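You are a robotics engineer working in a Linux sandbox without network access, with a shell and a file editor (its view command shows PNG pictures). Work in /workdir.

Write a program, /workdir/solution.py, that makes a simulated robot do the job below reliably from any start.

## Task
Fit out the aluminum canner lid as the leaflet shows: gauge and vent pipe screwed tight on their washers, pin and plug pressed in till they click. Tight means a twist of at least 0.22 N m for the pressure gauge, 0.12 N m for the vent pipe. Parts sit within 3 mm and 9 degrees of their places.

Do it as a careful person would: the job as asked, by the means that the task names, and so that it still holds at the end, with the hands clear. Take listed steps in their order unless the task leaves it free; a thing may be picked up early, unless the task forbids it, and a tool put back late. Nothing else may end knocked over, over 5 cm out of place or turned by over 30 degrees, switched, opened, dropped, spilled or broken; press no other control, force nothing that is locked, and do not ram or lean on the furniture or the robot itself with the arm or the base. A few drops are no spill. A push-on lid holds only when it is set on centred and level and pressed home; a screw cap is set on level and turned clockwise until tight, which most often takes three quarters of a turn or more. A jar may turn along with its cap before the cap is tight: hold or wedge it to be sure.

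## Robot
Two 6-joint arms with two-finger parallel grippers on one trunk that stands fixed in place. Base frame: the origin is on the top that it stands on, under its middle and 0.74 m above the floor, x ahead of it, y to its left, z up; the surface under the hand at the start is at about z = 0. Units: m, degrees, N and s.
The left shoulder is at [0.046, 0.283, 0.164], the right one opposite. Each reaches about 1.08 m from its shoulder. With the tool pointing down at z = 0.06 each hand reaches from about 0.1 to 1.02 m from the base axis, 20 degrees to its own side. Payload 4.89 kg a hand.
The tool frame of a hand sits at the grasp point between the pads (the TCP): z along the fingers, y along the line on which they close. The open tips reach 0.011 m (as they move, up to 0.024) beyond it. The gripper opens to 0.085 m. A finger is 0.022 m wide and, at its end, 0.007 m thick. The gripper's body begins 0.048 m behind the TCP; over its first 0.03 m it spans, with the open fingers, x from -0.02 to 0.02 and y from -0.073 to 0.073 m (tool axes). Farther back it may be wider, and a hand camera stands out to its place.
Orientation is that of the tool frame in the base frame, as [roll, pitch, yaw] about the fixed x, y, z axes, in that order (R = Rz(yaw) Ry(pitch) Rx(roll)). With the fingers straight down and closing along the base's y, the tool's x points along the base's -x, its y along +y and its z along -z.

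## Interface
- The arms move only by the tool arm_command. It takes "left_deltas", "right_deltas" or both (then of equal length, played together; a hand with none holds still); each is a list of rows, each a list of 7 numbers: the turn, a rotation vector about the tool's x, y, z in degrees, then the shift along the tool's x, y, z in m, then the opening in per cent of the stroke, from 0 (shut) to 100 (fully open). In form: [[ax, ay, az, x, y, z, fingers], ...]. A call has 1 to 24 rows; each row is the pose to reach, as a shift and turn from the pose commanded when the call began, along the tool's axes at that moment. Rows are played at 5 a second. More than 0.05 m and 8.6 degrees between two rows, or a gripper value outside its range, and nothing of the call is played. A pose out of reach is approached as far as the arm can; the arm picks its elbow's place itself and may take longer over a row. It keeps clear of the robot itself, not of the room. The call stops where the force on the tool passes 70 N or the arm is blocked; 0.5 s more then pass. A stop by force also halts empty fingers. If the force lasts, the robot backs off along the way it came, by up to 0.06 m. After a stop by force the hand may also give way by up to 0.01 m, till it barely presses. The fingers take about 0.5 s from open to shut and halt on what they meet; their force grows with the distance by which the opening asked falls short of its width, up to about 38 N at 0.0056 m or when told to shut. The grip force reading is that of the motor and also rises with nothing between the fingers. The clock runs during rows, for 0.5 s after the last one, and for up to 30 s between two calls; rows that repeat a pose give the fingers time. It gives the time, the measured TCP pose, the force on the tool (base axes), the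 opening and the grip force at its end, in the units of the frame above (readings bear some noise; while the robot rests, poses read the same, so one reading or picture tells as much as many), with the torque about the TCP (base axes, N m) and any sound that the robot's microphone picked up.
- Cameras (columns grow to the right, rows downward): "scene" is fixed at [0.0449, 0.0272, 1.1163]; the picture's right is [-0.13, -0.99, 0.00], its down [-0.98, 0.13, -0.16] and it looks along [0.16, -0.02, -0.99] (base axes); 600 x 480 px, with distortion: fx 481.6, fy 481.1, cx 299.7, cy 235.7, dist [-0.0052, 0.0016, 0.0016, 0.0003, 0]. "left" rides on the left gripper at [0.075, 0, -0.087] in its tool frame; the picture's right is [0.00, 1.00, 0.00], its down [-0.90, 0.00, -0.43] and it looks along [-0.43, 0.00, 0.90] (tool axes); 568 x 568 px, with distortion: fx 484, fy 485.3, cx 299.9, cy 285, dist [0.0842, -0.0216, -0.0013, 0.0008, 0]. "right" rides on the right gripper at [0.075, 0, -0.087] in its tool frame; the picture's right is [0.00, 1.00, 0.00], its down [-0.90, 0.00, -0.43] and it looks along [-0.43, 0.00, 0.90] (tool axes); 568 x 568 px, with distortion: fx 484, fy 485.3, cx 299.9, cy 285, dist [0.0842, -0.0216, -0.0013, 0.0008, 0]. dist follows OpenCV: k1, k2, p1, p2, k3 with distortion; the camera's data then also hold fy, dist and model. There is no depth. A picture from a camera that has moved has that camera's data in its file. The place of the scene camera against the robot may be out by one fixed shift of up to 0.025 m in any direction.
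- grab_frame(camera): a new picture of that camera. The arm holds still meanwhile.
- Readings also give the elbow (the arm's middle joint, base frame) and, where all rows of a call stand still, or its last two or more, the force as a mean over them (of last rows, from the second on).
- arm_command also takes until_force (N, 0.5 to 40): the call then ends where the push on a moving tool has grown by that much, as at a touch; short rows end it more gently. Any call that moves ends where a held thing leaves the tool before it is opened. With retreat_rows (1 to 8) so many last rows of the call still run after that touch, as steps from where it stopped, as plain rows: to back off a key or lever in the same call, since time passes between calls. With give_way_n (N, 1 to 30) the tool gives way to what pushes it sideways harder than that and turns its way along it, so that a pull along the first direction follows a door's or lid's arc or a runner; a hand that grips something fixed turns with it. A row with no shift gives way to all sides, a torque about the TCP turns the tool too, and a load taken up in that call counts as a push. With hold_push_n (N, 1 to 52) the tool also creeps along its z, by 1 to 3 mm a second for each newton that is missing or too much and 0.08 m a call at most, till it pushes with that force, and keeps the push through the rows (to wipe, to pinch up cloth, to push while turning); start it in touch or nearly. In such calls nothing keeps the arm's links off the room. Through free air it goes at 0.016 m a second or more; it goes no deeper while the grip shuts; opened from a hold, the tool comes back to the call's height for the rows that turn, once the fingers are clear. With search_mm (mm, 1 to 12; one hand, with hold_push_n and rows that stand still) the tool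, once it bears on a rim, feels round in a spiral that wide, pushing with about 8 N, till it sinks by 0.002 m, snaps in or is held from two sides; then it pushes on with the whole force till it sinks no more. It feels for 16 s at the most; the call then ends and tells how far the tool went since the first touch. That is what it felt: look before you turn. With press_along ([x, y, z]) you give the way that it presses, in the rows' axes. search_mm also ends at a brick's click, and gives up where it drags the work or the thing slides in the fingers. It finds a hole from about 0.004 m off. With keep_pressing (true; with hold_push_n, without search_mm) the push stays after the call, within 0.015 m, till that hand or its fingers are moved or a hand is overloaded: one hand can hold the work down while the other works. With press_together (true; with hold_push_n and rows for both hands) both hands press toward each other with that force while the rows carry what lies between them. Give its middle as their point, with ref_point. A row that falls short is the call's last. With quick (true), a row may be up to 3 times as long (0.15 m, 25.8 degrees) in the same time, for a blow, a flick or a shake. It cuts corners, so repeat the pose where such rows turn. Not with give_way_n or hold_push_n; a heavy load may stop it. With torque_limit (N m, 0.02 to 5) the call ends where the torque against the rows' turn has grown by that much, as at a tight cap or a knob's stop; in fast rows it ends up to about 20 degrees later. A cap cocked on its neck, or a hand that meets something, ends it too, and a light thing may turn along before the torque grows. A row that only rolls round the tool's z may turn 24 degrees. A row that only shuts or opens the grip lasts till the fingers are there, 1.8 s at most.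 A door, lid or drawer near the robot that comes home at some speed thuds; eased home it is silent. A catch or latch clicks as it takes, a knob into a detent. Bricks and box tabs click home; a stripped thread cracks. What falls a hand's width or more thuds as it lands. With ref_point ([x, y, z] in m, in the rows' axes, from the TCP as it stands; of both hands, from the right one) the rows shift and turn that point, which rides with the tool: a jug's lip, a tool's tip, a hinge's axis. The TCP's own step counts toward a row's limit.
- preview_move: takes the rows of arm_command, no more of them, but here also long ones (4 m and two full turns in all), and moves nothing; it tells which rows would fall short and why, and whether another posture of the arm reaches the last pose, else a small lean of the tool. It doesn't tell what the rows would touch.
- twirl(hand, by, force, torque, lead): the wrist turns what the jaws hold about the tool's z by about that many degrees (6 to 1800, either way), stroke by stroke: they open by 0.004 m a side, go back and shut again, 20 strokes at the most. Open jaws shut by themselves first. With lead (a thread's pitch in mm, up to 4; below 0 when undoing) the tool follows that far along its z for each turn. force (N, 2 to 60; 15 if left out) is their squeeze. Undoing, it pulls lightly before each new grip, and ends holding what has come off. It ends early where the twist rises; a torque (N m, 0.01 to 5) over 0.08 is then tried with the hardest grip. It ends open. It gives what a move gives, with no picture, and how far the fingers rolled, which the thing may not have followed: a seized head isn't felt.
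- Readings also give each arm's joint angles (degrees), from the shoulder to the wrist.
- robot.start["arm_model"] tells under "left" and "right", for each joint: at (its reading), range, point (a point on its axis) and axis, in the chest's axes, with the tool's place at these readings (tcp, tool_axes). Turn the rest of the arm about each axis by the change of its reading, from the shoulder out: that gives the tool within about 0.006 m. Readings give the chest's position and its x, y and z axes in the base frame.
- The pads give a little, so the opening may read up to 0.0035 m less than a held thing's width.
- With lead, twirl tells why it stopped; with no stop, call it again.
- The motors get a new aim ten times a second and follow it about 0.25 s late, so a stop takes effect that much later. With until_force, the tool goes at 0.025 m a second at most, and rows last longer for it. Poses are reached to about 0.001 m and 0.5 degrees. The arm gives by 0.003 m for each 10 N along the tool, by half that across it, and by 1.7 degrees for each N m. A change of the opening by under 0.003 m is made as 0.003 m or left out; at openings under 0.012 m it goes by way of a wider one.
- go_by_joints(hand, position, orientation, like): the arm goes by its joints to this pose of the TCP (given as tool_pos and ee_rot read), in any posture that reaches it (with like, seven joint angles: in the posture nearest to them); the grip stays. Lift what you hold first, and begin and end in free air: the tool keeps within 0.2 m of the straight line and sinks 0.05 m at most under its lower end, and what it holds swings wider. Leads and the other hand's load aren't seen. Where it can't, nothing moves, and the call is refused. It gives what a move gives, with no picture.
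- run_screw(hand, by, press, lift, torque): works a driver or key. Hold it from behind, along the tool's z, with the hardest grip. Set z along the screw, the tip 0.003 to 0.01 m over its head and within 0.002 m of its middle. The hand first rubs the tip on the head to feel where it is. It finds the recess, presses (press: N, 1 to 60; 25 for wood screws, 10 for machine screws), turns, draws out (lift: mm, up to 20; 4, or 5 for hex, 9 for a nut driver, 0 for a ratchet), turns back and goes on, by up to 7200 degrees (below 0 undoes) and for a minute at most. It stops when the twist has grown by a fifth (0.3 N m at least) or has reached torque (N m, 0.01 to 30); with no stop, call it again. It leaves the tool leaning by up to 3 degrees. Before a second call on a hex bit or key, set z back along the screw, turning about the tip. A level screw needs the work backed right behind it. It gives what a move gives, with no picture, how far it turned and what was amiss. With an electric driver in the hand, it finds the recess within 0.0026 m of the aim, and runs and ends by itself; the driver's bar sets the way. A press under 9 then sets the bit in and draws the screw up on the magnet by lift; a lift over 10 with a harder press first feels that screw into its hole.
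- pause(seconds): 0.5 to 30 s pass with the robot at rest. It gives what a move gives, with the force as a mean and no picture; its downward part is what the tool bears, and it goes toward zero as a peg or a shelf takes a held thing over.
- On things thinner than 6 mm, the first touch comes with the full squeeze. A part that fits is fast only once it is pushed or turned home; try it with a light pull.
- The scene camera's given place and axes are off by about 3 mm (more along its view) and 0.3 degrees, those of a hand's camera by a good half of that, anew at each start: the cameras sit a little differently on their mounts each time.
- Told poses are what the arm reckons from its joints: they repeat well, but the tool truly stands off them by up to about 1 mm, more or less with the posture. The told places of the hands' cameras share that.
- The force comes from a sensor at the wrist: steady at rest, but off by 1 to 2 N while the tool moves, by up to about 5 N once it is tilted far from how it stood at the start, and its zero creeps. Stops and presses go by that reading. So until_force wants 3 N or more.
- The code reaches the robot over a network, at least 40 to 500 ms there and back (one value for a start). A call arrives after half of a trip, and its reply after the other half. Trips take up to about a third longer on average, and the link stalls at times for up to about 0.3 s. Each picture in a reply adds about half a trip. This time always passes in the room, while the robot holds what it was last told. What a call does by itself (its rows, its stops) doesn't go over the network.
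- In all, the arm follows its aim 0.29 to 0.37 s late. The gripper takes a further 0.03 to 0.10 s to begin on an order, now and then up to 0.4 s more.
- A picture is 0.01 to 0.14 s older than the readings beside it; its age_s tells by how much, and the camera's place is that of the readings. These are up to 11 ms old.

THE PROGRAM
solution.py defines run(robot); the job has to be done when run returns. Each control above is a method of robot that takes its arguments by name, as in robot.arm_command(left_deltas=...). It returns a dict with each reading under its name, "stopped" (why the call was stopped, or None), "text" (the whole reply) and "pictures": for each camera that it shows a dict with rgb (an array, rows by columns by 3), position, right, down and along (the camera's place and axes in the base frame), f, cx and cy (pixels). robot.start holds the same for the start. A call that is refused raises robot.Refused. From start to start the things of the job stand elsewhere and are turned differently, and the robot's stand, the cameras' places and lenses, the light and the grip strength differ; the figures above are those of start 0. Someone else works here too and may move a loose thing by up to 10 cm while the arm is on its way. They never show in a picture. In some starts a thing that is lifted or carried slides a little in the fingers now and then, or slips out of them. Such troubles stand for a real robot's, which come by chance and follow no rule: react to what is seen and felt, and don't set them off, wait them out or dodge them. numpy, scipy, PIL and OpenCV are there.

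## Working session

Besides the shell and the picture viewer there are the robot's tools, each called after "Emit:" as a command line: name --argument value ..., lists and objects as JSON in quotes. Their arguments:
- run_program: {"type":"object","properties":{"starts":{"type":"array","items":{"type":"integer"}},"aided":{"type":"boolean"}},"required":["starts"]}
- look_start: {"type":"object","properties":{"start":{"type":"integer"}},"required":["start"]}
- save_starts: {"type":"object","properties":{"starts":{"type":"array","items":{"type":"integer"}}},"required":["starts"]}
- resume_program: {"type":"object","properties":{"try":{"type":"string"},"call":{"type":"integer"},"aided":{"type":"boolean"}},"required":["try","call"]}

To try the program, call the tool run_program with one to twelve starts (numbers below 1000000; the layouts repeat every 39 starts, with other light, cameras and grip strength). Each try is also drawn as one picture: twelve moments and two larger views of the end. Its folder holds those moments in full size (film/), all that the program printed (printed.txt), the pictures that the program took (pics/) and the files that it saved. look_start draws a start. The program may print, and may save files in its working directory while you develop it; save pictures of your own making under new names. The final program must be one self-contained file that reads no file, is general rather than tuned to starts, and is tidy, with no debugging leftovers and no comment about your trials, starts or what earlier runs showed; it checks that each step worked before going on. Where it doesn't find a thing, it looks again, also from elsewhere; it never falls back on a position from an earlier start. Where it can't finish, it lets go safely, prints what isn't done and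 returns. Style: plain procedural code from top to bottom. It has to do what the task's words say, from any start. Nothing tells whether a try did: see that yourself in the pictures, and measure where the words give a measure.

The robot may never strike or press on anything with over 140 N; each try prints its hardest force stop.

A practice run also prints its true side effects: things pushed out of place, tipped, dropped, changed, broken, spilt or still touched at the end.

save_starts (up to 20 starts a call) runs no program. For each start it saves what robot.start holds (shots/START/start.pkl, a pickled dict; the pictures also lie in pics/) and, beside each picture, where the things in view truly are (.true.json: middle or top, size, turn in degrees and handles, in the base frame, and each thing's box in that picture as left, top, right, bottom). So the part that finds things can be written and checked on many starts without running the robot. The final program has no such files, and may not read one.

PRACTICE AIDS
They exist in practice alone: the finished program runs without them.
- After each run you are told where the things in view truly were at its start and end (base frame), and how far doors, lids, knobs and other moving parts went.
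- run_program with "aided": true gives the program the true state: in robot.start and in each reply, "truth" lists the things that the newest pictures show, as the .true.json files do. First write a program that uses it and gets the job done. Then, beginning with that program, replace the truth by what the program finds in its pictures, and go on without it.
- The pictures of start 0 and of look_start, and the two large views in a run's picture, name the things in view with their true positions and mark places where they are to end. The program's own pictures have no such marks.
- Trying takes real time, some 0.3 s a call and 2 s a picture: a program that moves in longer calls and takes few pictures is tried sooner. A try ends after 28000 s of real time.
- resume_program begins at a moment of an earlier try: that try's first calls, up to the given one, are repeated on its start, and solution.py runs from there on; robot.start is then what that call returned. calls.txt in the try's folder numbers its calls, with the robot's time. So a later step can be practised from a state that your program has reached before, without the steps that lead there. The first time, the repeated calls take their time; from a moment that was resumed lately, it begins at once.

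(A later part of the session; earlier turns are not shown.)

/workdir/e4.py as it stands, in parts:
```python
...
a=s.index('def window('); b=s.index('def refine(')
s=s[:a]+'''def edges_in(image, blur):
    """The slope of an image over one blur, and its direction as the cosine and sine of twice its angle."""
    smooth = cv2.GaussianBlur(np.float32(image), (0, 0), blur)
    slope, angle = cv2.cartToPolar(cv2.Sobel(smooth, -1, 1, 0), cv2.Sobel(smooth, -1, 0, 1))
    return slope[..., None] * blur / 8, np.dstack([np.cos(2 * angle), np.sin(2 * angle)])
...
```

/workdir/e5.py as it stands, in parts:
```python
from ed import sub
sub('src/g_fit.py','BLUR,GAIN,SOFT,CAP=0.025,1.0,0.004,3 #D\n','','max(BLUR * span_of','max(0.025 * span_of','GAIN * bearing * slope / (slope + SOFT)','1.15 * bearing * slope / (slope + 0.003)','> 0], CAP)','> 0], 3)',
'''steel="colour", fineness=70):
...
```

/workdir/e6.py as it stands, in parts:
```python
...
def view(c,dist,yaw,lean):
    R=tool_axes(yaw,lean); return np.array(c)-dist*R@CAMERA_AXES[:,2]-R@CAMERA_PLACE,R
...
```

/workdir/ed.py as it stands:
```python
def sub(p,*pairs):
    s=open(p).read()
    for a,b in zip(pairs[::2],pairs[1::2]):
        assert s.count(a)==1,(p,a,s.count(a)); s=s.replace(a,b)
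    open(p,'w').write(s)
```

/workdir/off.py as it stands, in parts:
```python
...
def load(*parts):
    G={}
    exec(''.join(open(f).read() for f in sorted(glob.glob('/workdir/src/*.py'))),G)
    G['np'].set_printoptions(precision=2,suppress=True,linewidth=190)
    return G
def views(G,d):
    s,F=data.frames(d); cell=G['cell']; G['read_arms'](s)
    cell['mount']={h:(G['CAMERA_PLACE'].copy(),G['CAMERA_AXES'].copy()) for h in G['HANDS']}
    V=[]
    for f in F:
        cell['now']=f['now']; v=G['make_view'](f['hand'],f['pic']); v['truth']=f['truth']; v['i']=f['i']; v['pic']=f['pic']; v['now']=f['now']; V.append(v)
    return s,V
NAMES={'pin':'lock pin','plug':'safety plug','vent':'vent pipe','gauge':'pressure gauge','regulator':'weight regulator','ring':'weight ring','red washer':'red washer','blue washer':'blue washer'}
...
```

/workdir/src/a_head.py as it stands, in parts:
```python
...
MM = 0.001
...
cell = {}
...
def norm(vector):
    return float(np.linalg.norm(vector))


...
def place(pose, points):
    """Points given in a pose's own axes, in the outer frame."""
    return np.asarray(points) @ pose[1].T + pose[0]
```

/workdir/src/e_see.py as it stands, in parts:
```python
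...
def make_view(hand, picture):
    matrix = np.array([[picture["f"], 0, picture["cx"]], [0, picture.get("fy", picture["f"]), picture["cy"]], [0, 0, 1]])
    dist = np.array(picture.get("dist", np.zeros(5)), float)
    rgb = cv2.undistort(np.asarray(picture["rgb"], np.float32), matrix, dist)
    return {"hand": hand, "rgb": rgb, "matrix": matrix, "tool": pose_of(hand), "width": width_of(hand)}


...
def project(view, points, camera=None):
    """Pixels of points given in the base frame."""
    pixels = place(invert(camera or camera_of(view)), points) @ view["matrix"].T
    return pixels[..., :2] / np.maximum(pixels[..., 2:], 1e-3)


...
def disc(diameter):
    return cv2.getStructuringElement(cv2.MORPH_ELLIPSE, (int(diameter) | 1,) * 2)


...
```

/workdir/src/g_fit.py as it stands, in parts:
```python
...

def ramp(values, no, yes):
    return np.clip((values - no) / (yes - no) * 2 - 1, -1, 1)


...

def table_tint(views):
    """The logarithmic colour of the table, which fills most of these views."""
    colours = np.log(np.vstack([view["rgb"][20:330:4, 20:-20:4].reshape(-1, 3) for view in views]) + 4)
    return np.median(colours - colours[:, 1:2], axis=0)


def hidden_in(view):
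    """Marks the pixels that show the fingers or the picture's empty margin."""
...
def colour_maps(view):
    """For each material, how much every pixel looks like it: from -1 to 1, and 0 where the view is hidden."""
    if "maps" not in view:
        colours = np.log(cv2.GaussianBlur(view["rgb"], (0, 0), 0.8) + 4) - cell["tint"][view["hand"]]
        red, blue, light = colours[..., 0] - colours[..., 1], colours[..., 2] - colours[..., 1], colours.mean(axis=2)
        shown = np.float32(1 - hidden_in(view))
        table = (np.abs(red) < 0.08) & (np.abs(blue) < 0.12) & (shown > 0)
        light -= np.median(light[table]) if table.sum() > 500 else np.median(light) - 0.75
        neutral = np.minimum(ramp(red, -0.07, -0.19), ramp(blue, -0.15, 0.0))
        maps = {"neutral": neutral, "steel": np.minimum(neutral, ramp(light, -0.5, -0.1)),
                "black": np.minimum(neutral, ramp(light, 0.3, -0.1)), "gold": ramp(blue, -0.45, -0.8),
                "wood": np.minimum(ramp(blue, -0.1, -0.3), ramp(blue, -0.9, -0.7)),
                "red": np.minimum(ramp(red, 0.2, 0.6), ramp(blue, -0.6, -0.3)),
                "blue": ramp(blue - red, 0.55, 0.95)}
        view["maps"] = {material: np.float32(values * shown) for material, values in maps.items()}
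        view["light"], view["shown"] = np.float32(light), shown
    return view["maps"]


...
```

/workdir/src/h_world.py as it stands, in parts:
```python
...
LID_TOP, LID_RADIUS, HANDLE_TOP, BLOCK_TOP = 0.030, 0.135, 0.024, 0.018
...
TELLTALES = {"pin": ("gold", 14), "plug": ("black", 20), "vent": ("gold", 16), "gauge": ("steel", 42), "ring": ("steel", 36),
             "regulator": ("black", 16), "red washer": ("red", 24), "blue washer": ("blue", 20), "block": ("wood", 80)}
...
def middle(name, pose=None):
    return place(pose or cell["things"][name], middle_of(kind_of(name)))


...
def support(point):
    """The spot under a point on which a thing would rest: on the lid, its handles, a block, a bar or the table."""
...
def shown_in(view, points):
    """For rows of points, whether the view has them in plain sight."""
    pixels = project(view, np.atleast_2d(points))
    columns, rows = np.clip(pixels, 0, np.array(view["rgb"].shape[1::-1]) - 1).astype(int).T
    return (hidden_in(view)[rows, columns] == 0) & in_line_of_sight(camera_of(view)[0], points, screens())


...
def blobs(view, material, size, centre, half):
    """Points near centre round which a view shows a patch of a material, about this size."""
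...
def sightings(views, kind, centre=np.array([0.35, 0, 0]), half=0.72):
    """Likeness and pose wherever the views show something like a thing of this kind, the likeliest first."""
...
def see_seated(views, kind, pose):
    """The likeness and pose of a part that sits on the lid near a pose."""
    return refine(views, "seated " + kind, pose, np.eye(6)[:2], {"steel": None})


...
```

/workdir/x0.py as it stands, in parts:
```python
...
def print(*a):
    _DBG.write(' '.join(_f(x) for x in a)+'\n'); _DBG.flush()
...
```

```bash
cd /workdir && cat > t55.py <<'E'
import off,numpy as np,cv2,logs,sys,glob,pickle
G=off.load(); globals().update({k:v for k,v in G.items() if not k.startswith('__')})
d='runs/040_start119'; L=logs.load(d)
cell.update(pickle.load(open(d+'/state_669.pkl','rb')))
ims=[]
for i,(n,k,r) in enumerate(L[:697]):
    if n!='grab_frame': cell['now']=r; continue
    if i<683: continue
    v=make_view(k['camera'],r['pictures'][k['camera']]); M=colour_maps(v)
    out=[]
    for name,z in(('plug',0.04),('pin',0.041),('regulator',0.095)):
        p=np.r_[cell['things'][name][0][:2],z]; u=project(v,p).round().astype(int)
        if (u>0).all() and (u<568).all():
            s,_=see_seated([v],name,cell['things'][name])
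            out.append(f"{name} rgb {v['rgb'][u[1],u[0]].round()} light {v['light'][u[1],u[0]]:.2f} blk {M['black'][u[1],u[0]]:.1f} gold {M['gold'][u[1],u[0]]:.1f} score {s:.2f} nb {len(blobs(v,*np.array([TELLTALES[name][0],TELLTALES[name][1]*MM],object),np.r_[cell['lid'][0][:2],LID_TOP+0.008],0.22))}")
    print(i,*out,sep='\n   ')
    ims.append(np.vstack([cv2.resize(v['rgb'][...,::-1].clip(0,255).astype(np.uint8),(300,300)),cv2.resize(np.uint8(np.dstack([M['black']*127+128,M['gold']*127+128,v['shown']*128])),(300,300))]))
cv2.imwrite('v/a.png',np.hstack(ims))
E
python3 t55.py; sed -n 1,187p src/h_world.py | grep -n "def blobs" -A75 | cut -d- -f2- | head -100
```

```text
685
   plug rgb [95. 92. 90.] light -0.53 blk -0.3 gold -1.0 score 0.26 nb 0
   pin rgb [124. 116. 109.] light -0.31 blk -0.0 gold -0.0 score 0.21 nb 0
   regulator rgb [139. 136. 135.] light -0.15 blk -0.2 gold -1.0 score 0.14 nb 1
687
   plug rgb [125. 121. 120.] light -0.53 blk -0.3 gold -1.0 score 0.06 nb 0
   pin rgb [255. 255. 136.] light -0.01 blk -1.0 gold -1.0 score 0.21 nb 1
   regulator rgb [184. 178. 179.] light -0.14 blk -0.2 gold -1.0 score 0.05 nb 0
690
   plug rgb [139. 134. 132.] light -0.42 blk -0.4 gold -1.0 score 0.08 nb 2
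   pin rgb [255. 255. 149.] light 0.02 blk -1.0 gold -1.0 score 0.23 nb 1
   regulator rgb [182. 175. 177.] light -0.16 blk -0.3 gold -1.0 score 0.07 nb 1
693
   plug rgb [119. 114. 112.] light -0.34 blk -0.3 gold -1.0 score 0.28 nb 1
   pin rgb [255. 255. 101.] light 0.14 blk -1.0 gold 0.7 score 0.56 nb 1
   regulator rgb [130. 125. 121.] light -0.25 blk -0.4 gold -1.0 score 0.13 nb 1
696
   plug rgb [134. 129. 127.] light -0.43 blk -0.4 gold -1.0 score 0.09 nb 2
   pin rgb [254. 255. 164.] light 0.09 blk -1.0 gold -1.0 score 0.08 nb 0
   regulator rgb [186. 181. 181.] light -0.09 blk -0.2 gold -1.0 score 0.09 nb 1
127:def blobs(view, material, size, centre, half):
    """Points near centre round which a view shows a patch of a material, about this size."""
    pitch = size / 10
    values = overhead(view, colour_maps(view)[material], centre, half + size, pitch)
    contrast = cv2.GaussianBlur(values, (0, 0), 4) - cv2.GaussianBlur(values, (0, 0), 10)
    rows, columns = np.nonzero((contrast > 0.3) & (contrast == cv2.dilate(contrast, np.ones((25, 25)))))
    order = np.argsort(-contrast[rows, columns])
    points = centre + (np.stack([columns, rows, 0 * rows], axis=1)[order] - [len(values) // 2] * np.array([1, 1, 0])) * pitch
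    return points[shown_in(view, points)][:8] if len(points) else []


def leads(view, kind, centre, half):
    """Points at which a view may show a thing.

    On the lid a gauge gives itself away by its brass and a ring not at all; nor does the plug on a handle.
    """
    material, size = TELLTALES[kind]
    blends = {"steel": LID_TOP, "black": HANDLE_TOP}.get(material)
    points = [point for point in blobs(view, material, size * MM, centre, half) if support(point)[2] != blends]
    if kind == "gauge":
        points += list(blobs(view, "gold", 20 * MM, centre, half))
    if kind in ("ring", "plug", "regulator"):
        grid = itertools.product((-0.09, -0.03, 0.03, 0.09), repeat=2) if kind == "ring" else ((-0.15, 0), (0.15, 0))
        grid = place(cell["lid"], [(x, y, blends) for x, y in grid])
        points += list(grid[shown_in(view, grid) & (np.abs(grid - centre).max(axis=1) < half)])
    return points


def sightings(views, kind, centre=np.array([0.35, 0, 0]), half=0.72):
    """Likeness and pose wherever the views show something like a thing of this kind, the likeliest first."""
    rough, reach = [], 0.06 if kind == "ring" else 0.012 + 0.6 * span_of(kind)
    for view in views:
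        for point in leads(view, kind, np.r_[centre[:2], 0.02], half):
            spot, cues = support(point) * [1, 1, kind != "block"], cues_at(point)
            if "washer" in kind and spot[2] == BLOCK_TOP and "bar 1" not in cell["things"]:
                spot[2] += 0.008
            fits = scan(view, kind, spot, 0.035 if spot[2] in (LID_TOP, HANDLE_TOP) else reach, cues)
            rough += [(score, pose, view, cues) for score, pose in fits if ("black" in cues) == ("black" in cues_at(middle(kind, pose)))]
    found = []
    for score, pose, view, cues in sorted(rough, key=lambda entry: -entry[0]):
        if score > 0.25 and len(found) < 10 and sum(norm(middle(kind, pose) - middle(kind, other)) < 0.025 for _, other in found) < 2:
            found.append(refine([view], kind, pose, level_motions(kind, pose), cues, fineness=35))
    return sorted(found, key=lambda entry: -entry[0])


def see_seated(views, kind, pose):
    """The likeness and pose of a part that sits on the lid near a pose."""
    return refine(views, "seated " + kind, pose, np.eye(6)[:2], {"steel": None})


def see_leaflet(views):
    """The likeness and pose of the leaflet, from the three views that show most of it. It stands clear of the lid."""
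    rough = [entry for view in views for y in (-0.25, 0, 0.25) for entry in scan(view, "leaflet", np.array([0.6, y, 0]), 0.14, {})]
    fits, span = [], span_of("leaflet")
    for _, pose in sorted(rough, key=lambda entry: -entry[0])[:8]:
        scores = [likeness([window(view, "leaflet", middle("leaflet", pose), 2 * span, span / 40, {})], "leaflet", pose) for view in views]
        score, pose = refine([views[i] for i in np.argsort(scores)[-3:]], "leaflet", pose, level_motions("leaflet", pose), {}, fineness=40)
        foot = place(compose(pose, SHEET), np.linspace([-0.164, -0.2, 0], [-0.164, 0.2, 0], 9))
        if all(distance_to(solid, foot).min() > 0 for solid in lid_solids()[:1]):
            fits.append((score, pose))
    return max(fits, key=lambda entry: entry[0], default=(0, None))
```

View /workdir/v/a.png

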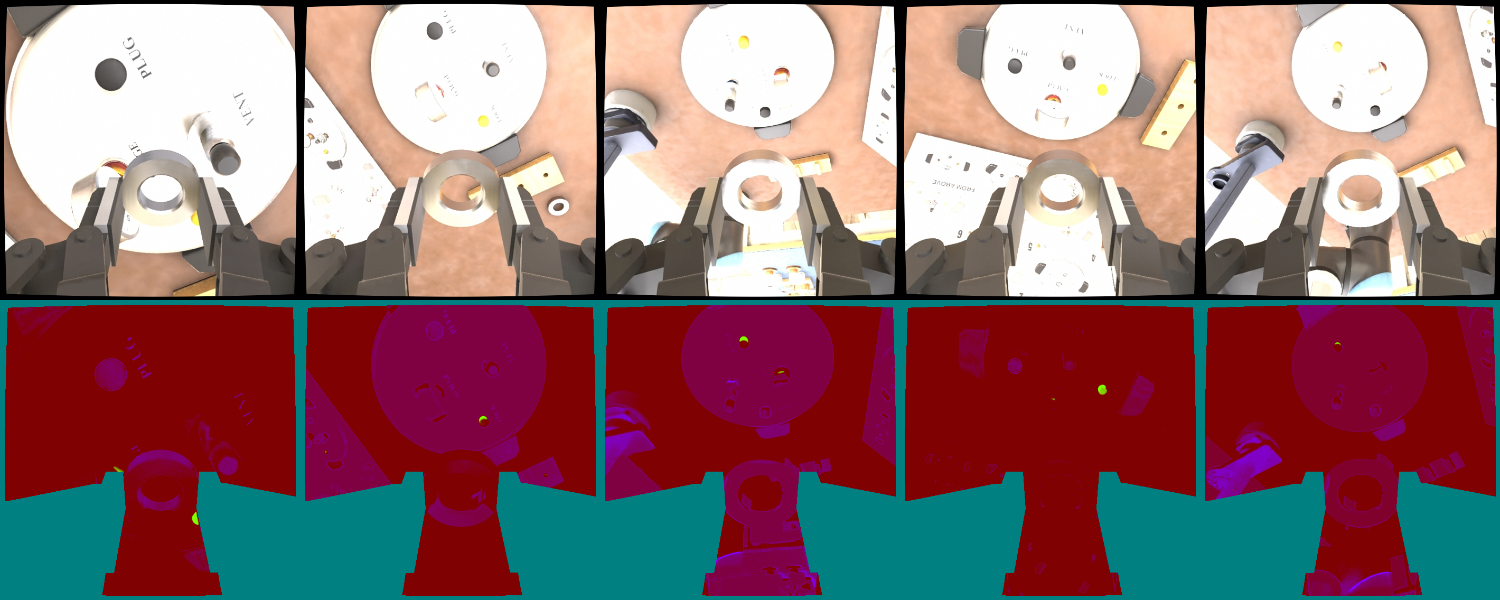

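```bash
cd /workdir && cat > t56.py <<'E'
import off,numpy as np,cv2,logs,sys,glob,pickle
G=off.load(); globals().update({k:v for k,v in G.items() if not k.startswith('__')})
R=[]
for d in sorted(glob.glob('runs/040_*')+glob.glob('runs/038_*')+glob.glob('runs/035_*')+glob.glob('runs/034_*')):
    f=open(d+'/log.pkl','rb'); L=[pickle.load(f) for _ in range(58)]
    cell.update(pickle.load(open(sorted(glob.glob(d+'/state_*'),key=lambda f:int(f.split('_')[-1][:-4]))[1],'rb')))
    V={'left':[],'right':[]}
    for i,(n,k,r) in enumerate(L):
        if n!='grab_frame': cell['now']=r; continue
        V[k['camera']].append(make_view(k['camera'],r['pictures'][k['camera']]))
    for h in V:
        S=V[h][:4]; 
        tb=np.median(np.vstack([v['rgb'][20:330:4,20:-20:4].reshape(-1,3) for v in S]),axis=0)
        F=[]; H=[]; LD=[]
        for v in V[h]:
            m=cv2.erode(hidden_in(v),disc(25))>0; m&=v['rgb'].min(axis=2)>8; F.append(v['rgb'][m])
            for P,O in (([(-0.15,0,HANDLE_TOP),(0.15,0,HANDLE_TOP)],H),([(0.03,0.08,0.03),(-0.03,-0.08,0.03),(0.06,-0.06,0.03),(-0.06,0.06,0.03)],LD)):
                for p in place(cell['lid'],P):
                    if shown_in(v,p)[0]:
                        u=project(v,p).round().astype(int); O.append(v['rgb'][u[1]-3:u[1]+4,u[0]-3:u[0]+4].reshape(-1,3).mean(0))
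        def t(c): c=np.log(np.array(c)+4); return np.median(c-c[:,1:2],axis=0)[[0,2]]
        F=np.vstack(F); tt=cell['tint'][h][[0,2]]
        R.append((d[14:]+h[0],tb.round(),tt,t(F)-tt,np.median(F),t(H)-tt,np.median(H),t(LD)-tt,np.median(LD)))
pickle.dump(R,open('tints.pkl','wb'))
E
time python3 t56.py; python3 - <<'E'
import pickle,numpy as np
np.set_printoptions(precision=2,suppress=True,linewidth=200)
R=sorted(pickle.load(open('/workdir/tints.pkl','rb')),key=lambda r:r[3][0])
for r in R[:4]+R[4:-14:8]+R[-14:]: print(r[0].ljust(5),'table',r[1],'tint',r[2],'fing',r[3],int(r[4]),'handle',r[5],int(r[6]),'lid',r[7],int(r[8]))
print(len(R),np.median([r[3] for r in R],axis=0),np.median([r[5] for r in R],axis=0))
E
```

```text
146r  table [133. 101.  80.] tint [ 0.27 -0.22] fing [-0.2   0.11] 43 handle [-0.23  0.18] 60 lid [-0.24  0.17] 196
9r    table [127.  95.  71.] tint [ 0.28 -0.27] fing [-0.19  0.12] 38 handle [-0.23  0.18] 52 lid [-0.24  0.18] 206
5r    table [127.  93.  70.] tint [ 0.29 -0.27] fing [-0.19  0.12] 35 handle [-0.22  0.17] 52 lid [-0.25  0.18] 186
23r   table [92. 78. 70.] tint [ 0.15 -0.1 ] fing [-0.19  0.11] 28 handle [-0.23  0.18] 64 lid [-0.23  0.16] 172
0r    table [128. 101.  84.] tint [ 0.21 -0.16] fing [-0.19  0.1 ] 39 handle [-0.23  0.17] 64 lid [-0.23  0.16] 195
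9l    table [139. 101.  74.] tint [ 0.3  -0.28] fing [-0.18  0.1 ] 41 handle [-0.23  0.18] 71 lid [-0.24  0.19] 203
19l   table [102.  76.  58.] tint [ 0.28 -0.25] fing [-0.18  0.08] 34 handle [-0.22  0.18] 58 lid [-0.23  0.16] 170
27r   table [125.  99.  81.] tint [ 0.21 -0.18] fing [-0.18  0.09] 33 handle [-0.23  0.17] 57 lid [-0.23  0.16] 171
0l    table [145. 115.  98.] tint [ 0.23 -0.16] fing [-0.18  0.09] 40 handle [-0.22  0.17] 75 lid [-0.22  0.16] 222
4r    table [116.  93.  76.] tint [ 0.22 -0.19] fing [-0.17  0.09] 33 handle [-0.23  0.18] 55 lid [-0.23  0.18] 180
121r  table [103.  83.  67.] tint [ 0.22 -0.2 ] fing [-0.17  0.09] 30 handle [-0.22  0.17] 63 lid [-0.23  0.17] 185
85l   table [120.  90.  72.] tint [ 0.27 -0.2 ] fing [-0.17  0.09] 33 handle [-0.23  0.18] 68 lid [-0.23  0.17] 175
112l  table [165. 127. 101.] tint [ 0.25 -0.21] fing [-0.17  0.09] 44 handle [-0.22  0.18] 81 lid [-0.23  0.17] 213
121l  table [127. 100.  81.] tint [ 0.22 -0.2 ] fing [-0.17  0.07] 35 handle [-0.22  0.17] 67 lid [-0.22  0.17] 211
111l  table [123.  93.  74.] tint [ 0.26 -0.22] fing [-0.16  0.08] 36 handle [-0.22  0.17] 64 lid [-0.23  0.17] 204
30l   table [101.  79.  63.] tint [ 0.23 -0.21] fing [-0.16  0.06] 38 handle [-0.22  0.16] 51 lid [-0.22  0.15] 188
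27l   table [140. 109.  90.] tint [ 0.24 -0.18] fing [-0.16  0.09] 40 handle [-0.21  0.18] 56 lid [-0.22  0.17] 206
133r  table [118.  89.  69.] tint [ 0.28 -0.23] fing [-0.16  0.07] 43 handle [-0.22  0.16] 55 lid [-0.23  0.17] 197
115l  table [145. 105.  79.] tint [ 0.3  -0.27] fing [-0.16  0.07] 43 handle [-0.22  0.17] 63 lid [-0.24  0.17] 210
24l   table [161. 127.  99.] tint [ 0.22 -0.24] fing [-0.16  0.09] 43 handle [-0.21  0.18] 88 lid [-0.23  0.18] 220
4l    table [147. 116.  95.] tint [ 0.22 -0.19] fing [-0.16  0.08] 39 handle [-0.22  0.17] 68 lid [-0.22  0.17] 225
4l    table [147. 116.  94.] tint [ 0.22 -0.19] fing [-0.16  0.08] 39 handle [-0.22  0.18] 71 lid [-0.22  0.17] 204
24l   table [161. 127.  99.] tint [ 0.22 -0.23] fing [-0.16  0.09] 43 handle [-0.21  0.18] 88 lid [-0.23  0.18] 222
110l  table [155. 117.  95.] tint [ 0.26 -0.2 ] fing [-0.15  0.08] 43 handle [-0.21  0.18] 81 lid [-0.23  0.18] 220
30r   table [125.  96.  76.] tint [ 0.25 -0.22] fing [-0.15  0.05] 43 handle [-0.22  0.17] 66 lid [-0.22  0.16] 214
131l  table [152. 116.  91.] tint [ 0.26 -0.23] fing [-0.15  0.07] 45 handle [-0.2   0.17] 58 lid [-0.22  0.18] 197
133l  table [172. 128. 100.] tint [ 0.28 -0.23] fing [-0.14  0.07] 57 handle [-0.22  0.17] 73 lid [-0.25  0.16] 241
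119r  table [254. 214. 180.] tint [ 0.14 -0.16] fing [-0.07  0.08] 94 handle [-0.12  0.16] 133 lid [-0.14  0.16] 254
96 [-0.17  0.09] [-0.22  0.17]
real	1m57.127s
user	1m56.841s
sys	0m2.648s
```

```bash
cd /workdir && cat > t57.py <<'E'
"""scores of all true things in all frames of one run/hand, by variant"""
import off,numpy as np,cv2,logs,sys,glob,pickle,collections
G=off.load(); globals().update({k:v for k,v in G.items() if not k.startswith('__')})
d,hand='runs/'+sys.argv[1],sys.argv[2]; L=logs.load(d)
S=sorted(glob.glob(d+'/state_*'),key=lambda f:int(f.split('_')[-1][:-4])); N=[int(f.split('_')[-1][:-4]) for f in S]
cell.update(pickle.load(open(S[1],'rb'))); V=[]
for i,(n,k,r) in enumerate(L):
    if n!='grab_frame': cell['now']=r; continue
    if k['camera']==hand: V.append((i,make_view(hand,r['pictures'][hand]),r['truth']))
tint=table_tint([v for _,v,_ in V[:4]]); print('tint',tint)
R=collections.defaultdict(list); ims=[]
inv={v:k for k,v in off.NAMES.items()}
for i,v,T in V:
    cell.update(pickle.load(open(S[max(1,np.searchsorted(N,i)-1)],'rb'))); cell['tint'][hand]=tint
    for name in cell['fitted']:
        p=middle(name)
        if name in('pin','plug','regulator','red washer','blue washer','vent') and shown_in(v,p)[0] and not {'regulator':'zz','vent':'regulator','red washer':'gauge','blue washer':'vent'}.get(name) in cell['fitted']:
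            R['seated '+name].append(see_seated([v],name,cell['things'][name])[0])
    for t in T:
        k=inv.get(t['name']); c=np.array(t['centre'])
        if k and c[2]<0.03 and support(c)[2]<0.028 and shown_in(v,c)[0] and len(R[k])<8:
            f=sightings([v],k,c,0.04); R[k].append(f[0][0] if f and norm(middle(k,f[0][1])-c)<0.008 else 0)
    if i in map(int,sys.argv[3:]):
        M=colour_maps(v)
        ims.append(np.vstack([cv2.resize(v['rgb'][...,::-1].clip(0,255).astype(np.uint8),(300,300)),cv2.resize(np.uint8(np.dstack([M['black'],M['gold'],M['steel']])*127+128),(300,300))]))
for k in sorted(R): print(k.ljust(20),np.round(R[k][:16],2))
if ims: cv2.imwrite('v/a.png',np.hstack(ims))
E
time python3 t57.py 040_start119 right
cp src/g_fit.py old/g_fit_040.py; python3 - <<'E'
from ed import sub
sub('src/g_fit.py',
'''def table_tint(views):
    """The logarithmic colour of the table, which fills most of these views."""
    colours = np.log(np.vstack([view["rgb"][20:330:4, 20:-20:4].reshape(-1, 3) for view in views]) + 4)
''','''def log_colours(rgb):
    """The logarithms of a picture's colours, with a guess at what lies beyond its brightest value."""
    colours = np.log(np.where(rgb > 252, 330, rgb) + 4)
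    red, green, blue = np.moveaxis(colours, 2, 0)
    colours[..., 0] = np.minimum(red, np.maximum(2.2 * green - 1.2 * blue, np.log(257)))
    return colours


def table_tint(views):
    """The logarithmic colour of the table, which fills most of these views."""
    colours = np.vstack([log_colours(view["rgb"][20:330:4, 20:-20:4]).reshape(-1, 3) for view in views])
''',
'''        colours = np.log(cv2.GaussianBlur(view["rgb"], (0, 0), 0.8) + 4) - cell["tint"][view["hand"]]''',
'''        colours = log_colours(cv2.GaussianBlur(view["rgb"], (0, 0), 0.8)) - cell["tint"][view["hand"]]''')
E
python3 t57.py 040_start119 right 685 687 690 693 735
```

```text
tint [ 0.14  0.   -0.16]
blue washer          [0 0 0 0 0 0 0 0]
gauge                [0.53 0.54 0.54 0.52 0.49 0.54 0.52 0.53]
pin                  [0.55 0.64 0.56 0.56 0.61 0.61 0.56 0.62]
plug                 [0 0 0]
red washer           [0 0 0 0 0 0 0 0]
regulator            [0 0 0 0 0 0 0 0]
ring                 [0 0 0 0 0 0 0 0]
seated blue washer   [0.42 0.28 0.42 0.22]
seated pin           [0.17 0.54 0.62 0.16 0.47 0.65 0.19 0.52 0.75 0.3  0.18 0.55 0.73 0.21 0.23 0.56]
seated plug          [0.34 0.08 0.33 0.04 0.23 0.32 0.03 0.34 0.03 0.33 0.06 0.33 0.01 0.15 0.34 0.07]
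seated red washer    [ 0.31  0.12  0.3   0.06  0.4   0.14  0.75 -0.  ]
seated regulator     [0.14 0.05 0.07 0.13 0.09 0.   0.11 0.11 0.22 0.09 0.11 0.12 0.02 0.13 0.04 0.06]
seated vent          [0.04 0.22 0.27 0.3  0.04 0.23]
vent                 [0.51 0.59 0.45]
tint [ 0.21  0.   -0.16]
blue washer          [0 0 0 0 0 0 0 0]
gauge                [0.77 0.77 0.77 0.76 0.7  0.78 0.76 0.76]
pin                  [0.56 0.81 0.65 0.57 0.82 0.69 0.57 0.65]
plug                 [0.67 0.49 0.26]
red washer           [0 0 0 0 0 0 0 0]
regulator            [0.53 0.48 0.   0.   0.52 0.49 0.55 0.5 ]
ring                 [0.76 0.   0.8  0.81 0.9  0.83 0.76 0.  ]
seated blue washer   [0.59 0.35 0.58 0.32]
seated pin           [0.47 0.72 0.82 0.47 0.7  0.81 0.5  0.72 0.82 0.71 0.49 0.7  0.81 0.57 0.44 0.72]
seated plug          [0.8  0.59 0.79 0.5  0.76 0.78 0.56 0.79 0.53 0.79 0.46 0.8  0.54 0.56 0.8  0.56]
seated red washer    [ 0.2   0.07  0.19  0.07  0.29  0.08  0.72 -0.  ]
seated regulator     [0.56 0.65 0.58 0.59 0.57 0.01 0.61 0.51 0.64 0.56 0.57 0.52 0.61 0.54 0.62 0.56]
seated vent          [0.12 0.34 0.39 0.48 0.18 0.34]
vent                 [0.63 0.68 0.65]
real	0m20.418s
user	0m19.406s
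sys	0m1.748s
```

View /workdir/v/a.png

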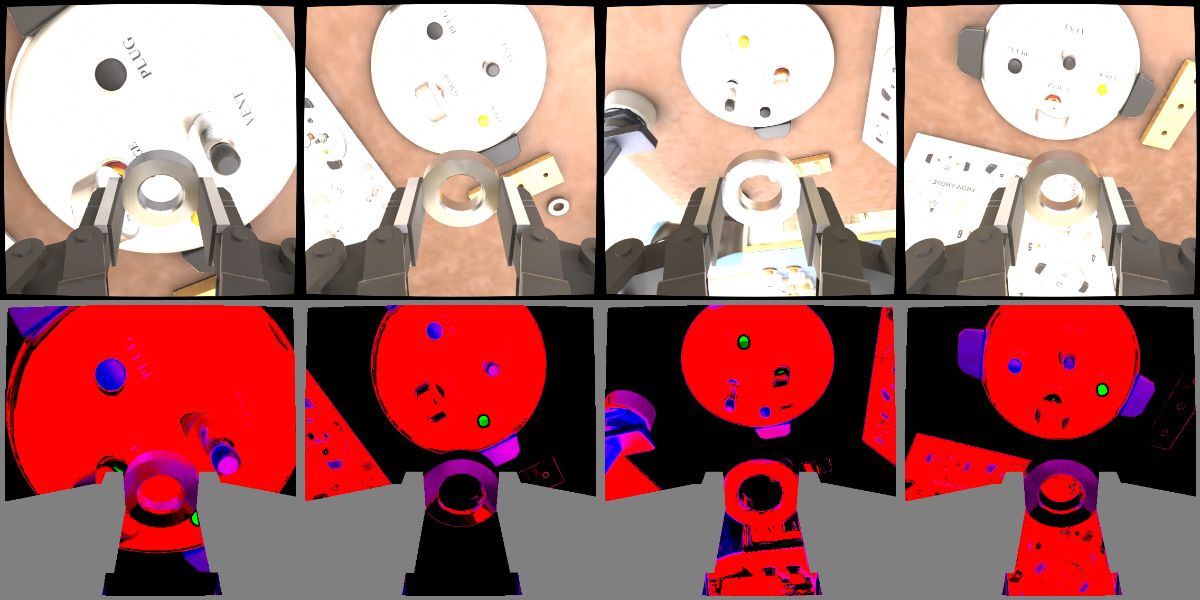

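```bash
cd /workdir && sed -i "s/norm(middle(k,f\[0\]\[1\])-c)<0.008/norm((middle(k,f[0][1])-c)[:2])<0.008/" t57.py && cp src/g_fit.py /tmp/g_new.py && for v in old/g_fit_040.py /tmp/g_new.py; do cp $v src/g_fit.py; echo "--- $v"; python3 t57.py 040_start133 left | cut -c1-110; done;  python3 t57.py 040_start119 right | grep -E "^(red|blue)"; python3 - <<'E'
import cv2,glob,numpy as np,logs
L=logs.load('runs/040_start119'); I=[]
for i,(n,k,r) in enumerate(L):
    if n=='grab_frame' and k['camera']=='right' and any('washer' in t['name'] and 'block' not in t['name'] and t['centre'][1]<-0.2 for t in r['truth']):
        t=[t for t in r['truth'] if t['name']=='blue washer']
        I.append(cv2.resize(r['pictures']['right']['rgb'][...,::-1],(400,400)))
print(len(I)); cv2.imwrite('v/a.png',np.hstack(I[:1]+I[-2:]))
E
```

```text
--- old/g_fit_040.py
tint [ 0.28  0.   -0.23]
blue washer          [0.68 0.6  0.   0.   0.8  0.84 0.79]
gauge                [0.75 0.46 0.84 0.  ]
pin                  [0.66 0.7  0.77 0.8  0.81 0.79 0.77]
plug                 [0.77 0.68 0.   0.83]
red washer           [0.67 0.7  0.54 0.   0.83 0.75 0.65 0.82]
regulator            [0.6  0.   0.   0.62 0.73 0.64]
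ring                 [0.78 0.88 0.   0.93 0.   0.   0.87 0.78]
seated blue washer   [0.41 0.71 0.71]
seated pin           [0.88 0.89 0.59 0.58 0.17 0.74 0.88]
seated plug          [0.66 0.49 0.78 0.8  0.8  0.74 0.87 0.86 0.15 0.82]
seated vent          [ 0.56 -0.  ]
vent                 [0.68 0.71 0.   0.73 0.74 0.69 0.76 0.82]
--- /tmp/g_new.py
tint [ 0.28  0.   -0.23]
blue washer          [0.68 0.6  0.   0.   0.8  0.84 0.79]
gauge                [0.74 0.48 0.46 0.  ]
pin                  [0.71 0.71 0.8  0.73 0.83 0.82 0.74]
plug                 [0.78 0.69 0.   0.84]
red washer           [0.64 0.7  0.53 0.   0.82 0.75 0.65 0.81]
regulator            [0.63 0.   0.   0.64 0.72 0.66]
ring                 [0.75 0.84 0.   0.92 0.   0.   0.85 0.71]
seated blue washer   [0.41 0.71 0.71]
seated pin           [0.88 0.89 0.58 0.58 0.17 0.74 0.88]
seated plug          [0.67 0.5  0.8  0.82 0.81 0.75 0.88 0.87 0.15 0.83]
seated vent          [ 0.55 -0.  ]
vent                 [0.68 0.71 0.   0.75 0.75 0.68 0.78 0.81]
blue washer          [0 0 0 0 0 0 0 0]
red washer           [0 0 0 0 0 0 0 0]
38
```

View /workdir/v/a.png

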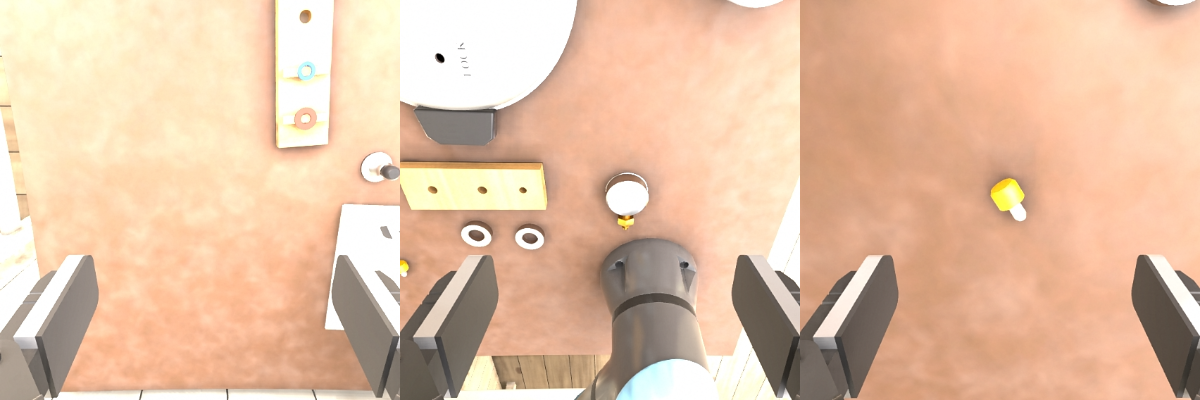

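```bash
cd /workdir && python3 - <<'E'
from ed import sub
sub('src/g_fit.py',
'''    """The logarithms of a picture's colours, with a guess at what lies beyond its brightest value."""
    colours = np.log(np.where(rgb > 252, 330, rgb) + 4)
    red, green, blue = np.moveaxis(colours, 2, 0)
    colours[..., 0] = np.minimum(red, np.maximum(2.2 * green - 1.2 * blue, np.log(257)))
    return colours
''','''    """The logarithms of a picture's colours; where red is burnt out, it is guessed from green and blue."""
    red, green, blue = np.moveaxis(np.log(rgb + 4), 2, 0)
    return np.dstack([np.clip(2.2 * green - 1.2 * blue, red, red + 0.25 * (rgb[..., 0] > BURNT_OUT)), green, blue])
''',
'''def ramp(values, no, yes):''','''BURNT_OUT = 252


def ramp(values, no, yes):''',
'''        colours = log_colours(cv2.GaussianBlur(view["rgb"], (0, 0), 0.8)) - cell["tint"][view["hand"]]
        red, blue, light = colours[..., 0] - colours[..., 1], colours[..., 2] - colours[..., 1], colours.mean(axis=2)
''','''        rgb = cv2.GaussianBlur(view["rgb"], (0, 0), 0.8)
        colours, glare = log_colours(rgb) - cell["tint"][view["hand"]], 0.25 * (rgb[..., 1] > BURNT_OUT)
        red, blue, light = colours[..., 0] - colours[..., 1], colours[..., 2] - colours[..., 1], colours.mean(axis=2) + glare
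''',
'''"gold": ramp(blue, -0.45, -0.8)''','''"gold": ramp(blue - glare, -0.45, -0.8)''')
E
python3 t57.py 040_start133 left | cut -c1-110;  python3 t57.py 040_start119 right | cut -c1-110; python3 - <<'E'
import glob,pickle,numpy as np
R=[]
for d in sorted(glob.glob('runs/040_*')+glob.glob('runs/038_*')):
    f=open(d+'/log.pkl','rb'); L=[pickle.load(f) for _ in range(30)]
    for h in('left','right'):
        V=[r['pictures'][h]['rgb'] for n,k,r in L if n=='grab_frame' and k['camera']==h][:4]
        R.append((round(float(np.mean([v[...,0]>252 for v in V])),2),d[14:]+h[0]))
print(sorted(R)[::-1][:12])
E
```

```text
tint [ 0.28  0.   -0.23]
blue washer          [0.68 0.6  0.   0.   0.8  0.84 0.79]
gauge                [0.74 0.48 0.46 0.  ]
pin                  [0.74 0.71 0.83 0.78 0.86 0.85 0.78]
plug                 [0.78 0.69 0.   0.84]
red washer           [0.65 0.7  0.53 0.   0.82 0.75 0.65 0.81]
regulator            [0.63 0.   0.   0.64 0.73 0.66]
ring                 [0.76 0.88 0.   0.93 0.   0.   0.86 0.78]
seated blue washer   [0.41 0.71 0.71]
seated pin           [0.88 0.89 0.59 0.58 0.17 0.74 0.88]
seated plug          [0.67 0.5  0.8  0.82 0.81 0.75 0.88 0.87 0.15 0.83]
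seated vent          [ 0.56 -0.  ]
vent                 [0.68 0.71 0.   0.75 0.76 0.7  0.79 0.83]
tint [ 0.21  0.   -0.16]
blue washer          [0 0 0 0 0 0 0 0]
gauge                [0.78 0.78 0.79 0.77 0.71 0.79 0.77 0.77]
pin                  [0.63 0.86 0.7  0.65 0.86 0.75 0.65 0.72]
plug                 [0.69 0.51 0.28]
red washer           [0 0 0 0 0 0 0 0]
regulator            [0.58 0.53 0.   0.31 0.59 0.53 0.61 0.54]
ring                 [0.83 0.   0.   0.85 0.91 0.87 0.83 0.  ]
seated blue washer   [0.54 0.37 0.53 0.31]
seated pin           [0.46 0.71 0.82 0.47 0.7  0.81 0.49 0.71 0.82 0.71 0.48 0.7  0.81 0.57 0.43 0.72]
seated plug          [0.82 0.6  0.81 0.52 0.77 0.8  0.58 0.82 0.55 0.81 0.47 0.82 0.56 0.57 0.82 0.58]
seated red washer    [ 0.2   0.07  0.19  0.07  0.29  0.09  0.73 -0.  ]
seated regulator     [0.58 0.66 0.6  0.61 0.59 0.01 0.63 0.53 0.66 0.58 0.59 0.53 0.63 0.56 0.64 0.58]
seated vent          [0.12 0.34 0.39 0.48 0.18 0.33]
vent                 [0.68 0.75 0.7 ]
[(0.57, '119r'), (0.16, '133l'), (0.11, '131r'), (0.09, '113l'), (0.08, '112l'), (0.06, '134l'), (0.06, '126l'), (0.06, '110l'), (0.05, '146l'), (0.05, '122l'), (0.05, '115l'), (0.05, '109r')]
```

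```bash
cd /workdir && cat > t58.py <<'E'
import off,numpy as np,cv2,logs,sys,glob,pickle,collections
G=off.load(); globals().update({k:v for k,v in G.items() if not k.startswith('__')})
d,hand='runs/040_start133','left'; L=logs.load(d)
S=sorted(glob.glob(d+'/state_*'),key=lambda f:int(f.split('_')[-1][:-4]))
cell.update(pickle.load(open(S[1],'rb'))); ims=[]
for i,(n,k,r) in enumerate(L):
    if n!='grab_frame': cell['now']=r; continue
    if k['camera']!=hand: continue
    v=make_view(hand,r['pictures'][hand])
    for t in r['truth']:
        c=np.array(t['centre'])
        if t['name']=='pressure gauge' and c[2]<0.03 and shown_in(v,c)[0]:
            f=sightings([v],'gauge',c,0.04); print(i,[round(x[0],2) for x in f],(v['rgb'][...,0]>252).mean().round(2)); M=colour_maps(v)
            ims.append(np.vstack([cv2.resize(v['rgb'][...,::-1].clip(0,255).astype(np.uint8),(300,300)),cv2.resize(np.uint8(np.dstack([M['black'],M['gold'],M['steel']])*127+128),(300,300))]))
cv2.imwrite('v/a.png',np.hstack(ims))
E
python3 t58.py
```

```text
8 [0.73, 0.73, 0.62, 0.58] 0.1
49 [0.46] 0.17
107 [0.44, 0.34] 0.09
239 [0.36, 0.33] 0.13
```

View /workdir/v/a.png

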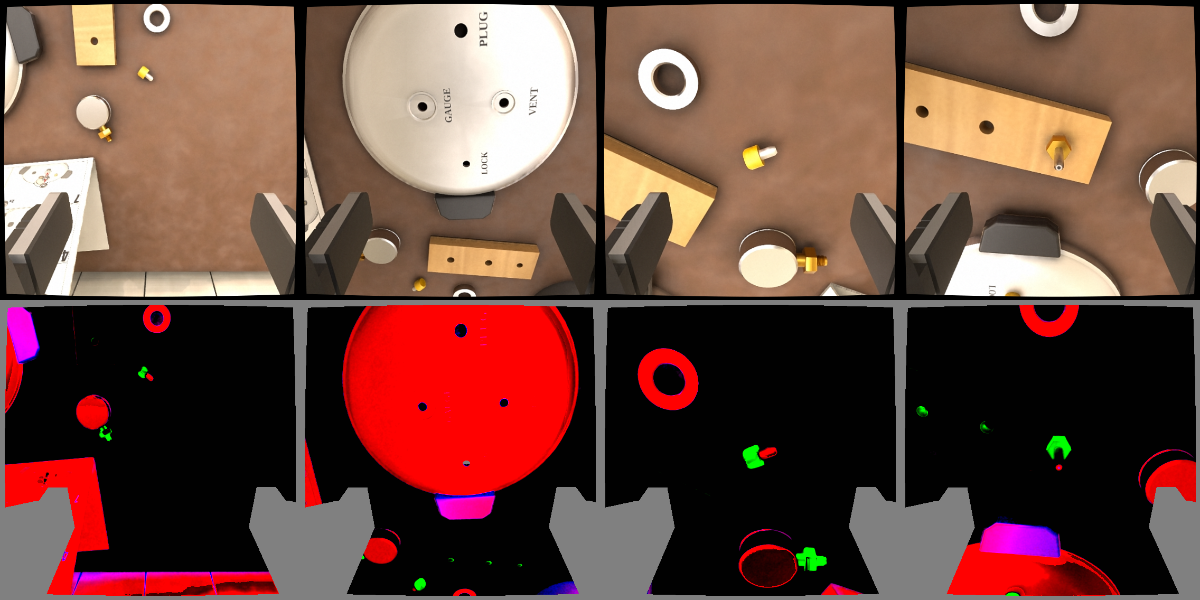

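```bash
cd /workdir && cp old/g_fit_040.py src/g_fit.py && python3 - <<'E'
from ed import sub
sub('src/g_fit.py',
'''def ramp(values, no, yes):''','''BURNT_OUT = 252


def ramp(values, no, yes):''',
'''    colours = np.log(np.vstack([view["rgb"][20:330:4, 20:-20:4].reshape(-1, 3) for view in views]) + 4)
''','''    pixels = np.vstack([view["rgb"][20:330:4, 20:-20:4].reshape(-1, 3) for view in views])
    colours = np.log(pixels[pixels[:, 0] < BURNT_OUT] + 4)
''',
'''        colours = np.log(cv2.GaussianBlur(view["rgb"], (0, 0), 0.8) + 4) - cell["tint"][view["hand"]]
        red, blue, light = colours[..., 0] - colours[..., 1], colours[..., 2] - colours[..., 1], colours.mean(axis=2)
''','''        rgb = cv2.GaussianBlur(view["rgb"], (0, 0), 0.8)
        colours, glare = np.log(rgb + 4) - cell["tint"][view["hand"]], 0.25 * (rgb > BURNT_OUT)
        red, blue = colours[..., 0] - colours[..., 1], colours[..., 2] - colours[..., 1]
        # What lies beyond the brightest value is guessed: red from blue, and the rest as a fixed step.
        red, light = np.clip(-2.5 * blue, red, red + glare[..., 0]), colours.mean(axis=2) + glare[..., 1]
''',
'''"gold": ramp(blue, -0.45, -0.8)''','''"gold": ramp(blue - glare[..., 1], -0.45, -0.8)''')
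E
python3 t57.py 040_start133 left | cut -c1-110;  python3 t57.py 040_start119 right 685 687 690 693 | cut -c1-110
```

```text
tint [ 0.29  0.   -0.23]
blue washer          [0.68 0.6  0.   0.   0.8  0.84 0.79]
gauge                [0.75 0.48 0.78 0.  ]
pin                  [0.75 0.71 0.87 0.86 0.86 0.85 0.81]
plug                 [0.78 0.69 0.   0.84]
red washer           [0.64 0.7  0.53 0.   0.82 0.75 0.65 0.81]
regulator            [0.63 0.   0.   0.64 0.73 0.67]
ring                 [0.76 0.87 0.   0.93 0.   0.   0.85 0.77]
seated blue washer   [0.41 0.71 0.71]
seated pin           [0.88 0.89 0.58 0.58 0.17 0.74 0.88]
seated plug          [0.67 0.51 0.8  0.82 0.81 0.76 0.88 0.87 0.15 0.83]
seated vent          [ 0.56 -0.  ]
vent                 [0.68 0.71 0.   0.75 0.75 0.71 0.8  0.83]
tint [ 0.25  0.   -0.17]
blue washer          [0.   0.   0.57 0.   0.52 0.   0.   0.  ]
gauge                [0.78 0.78 0.78 0.78 0.71 0.79 0.77 0.77]
pin                  [0.69 0.87 0.76 0.72 0.87 0.8  0.71 0.78]
plug                 [0.81 0.63 0.4 ]
red washer           [0 0 0 0 0 0 0 0]
regulator            [0.69 0.74 0.   0.49 0.74 0.76 0.75 0.75]
ring                 [0.82 0.   0.   0.82 0.91 0.87 0.   0.83]
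seated blue washer   [0.62 0.44 0.61 0.38]
seated pin           [0.45 0.71 0.82 0.45 0.7  0.81 0.48 0.71 0.82 0.7  0.47 0.69 0.8  0.56 0.42 0.72]
seated plug          [0.91 0.73 0.9  0.64 0.87 0.9  0.7  0.9  0.68 0.9  0.59 0.91 0.67 0.66 0.91 0.7 ]
seated red washer    [ 0.14  0.06  0.13  0.07  0.22  0.07  0.66 -0.  ]
seated regulator     [0.76 0.8  0.81 0.85 0.78 0.08 0.85 0.72 0.8  0.8  0.85 0.71 0.85 0.74 0.78 0.8 ]
seated vent          [0.11 0.33 0.38 0.47 0.17 0.32]
vent                 [0.72 0.78 0.71]
```

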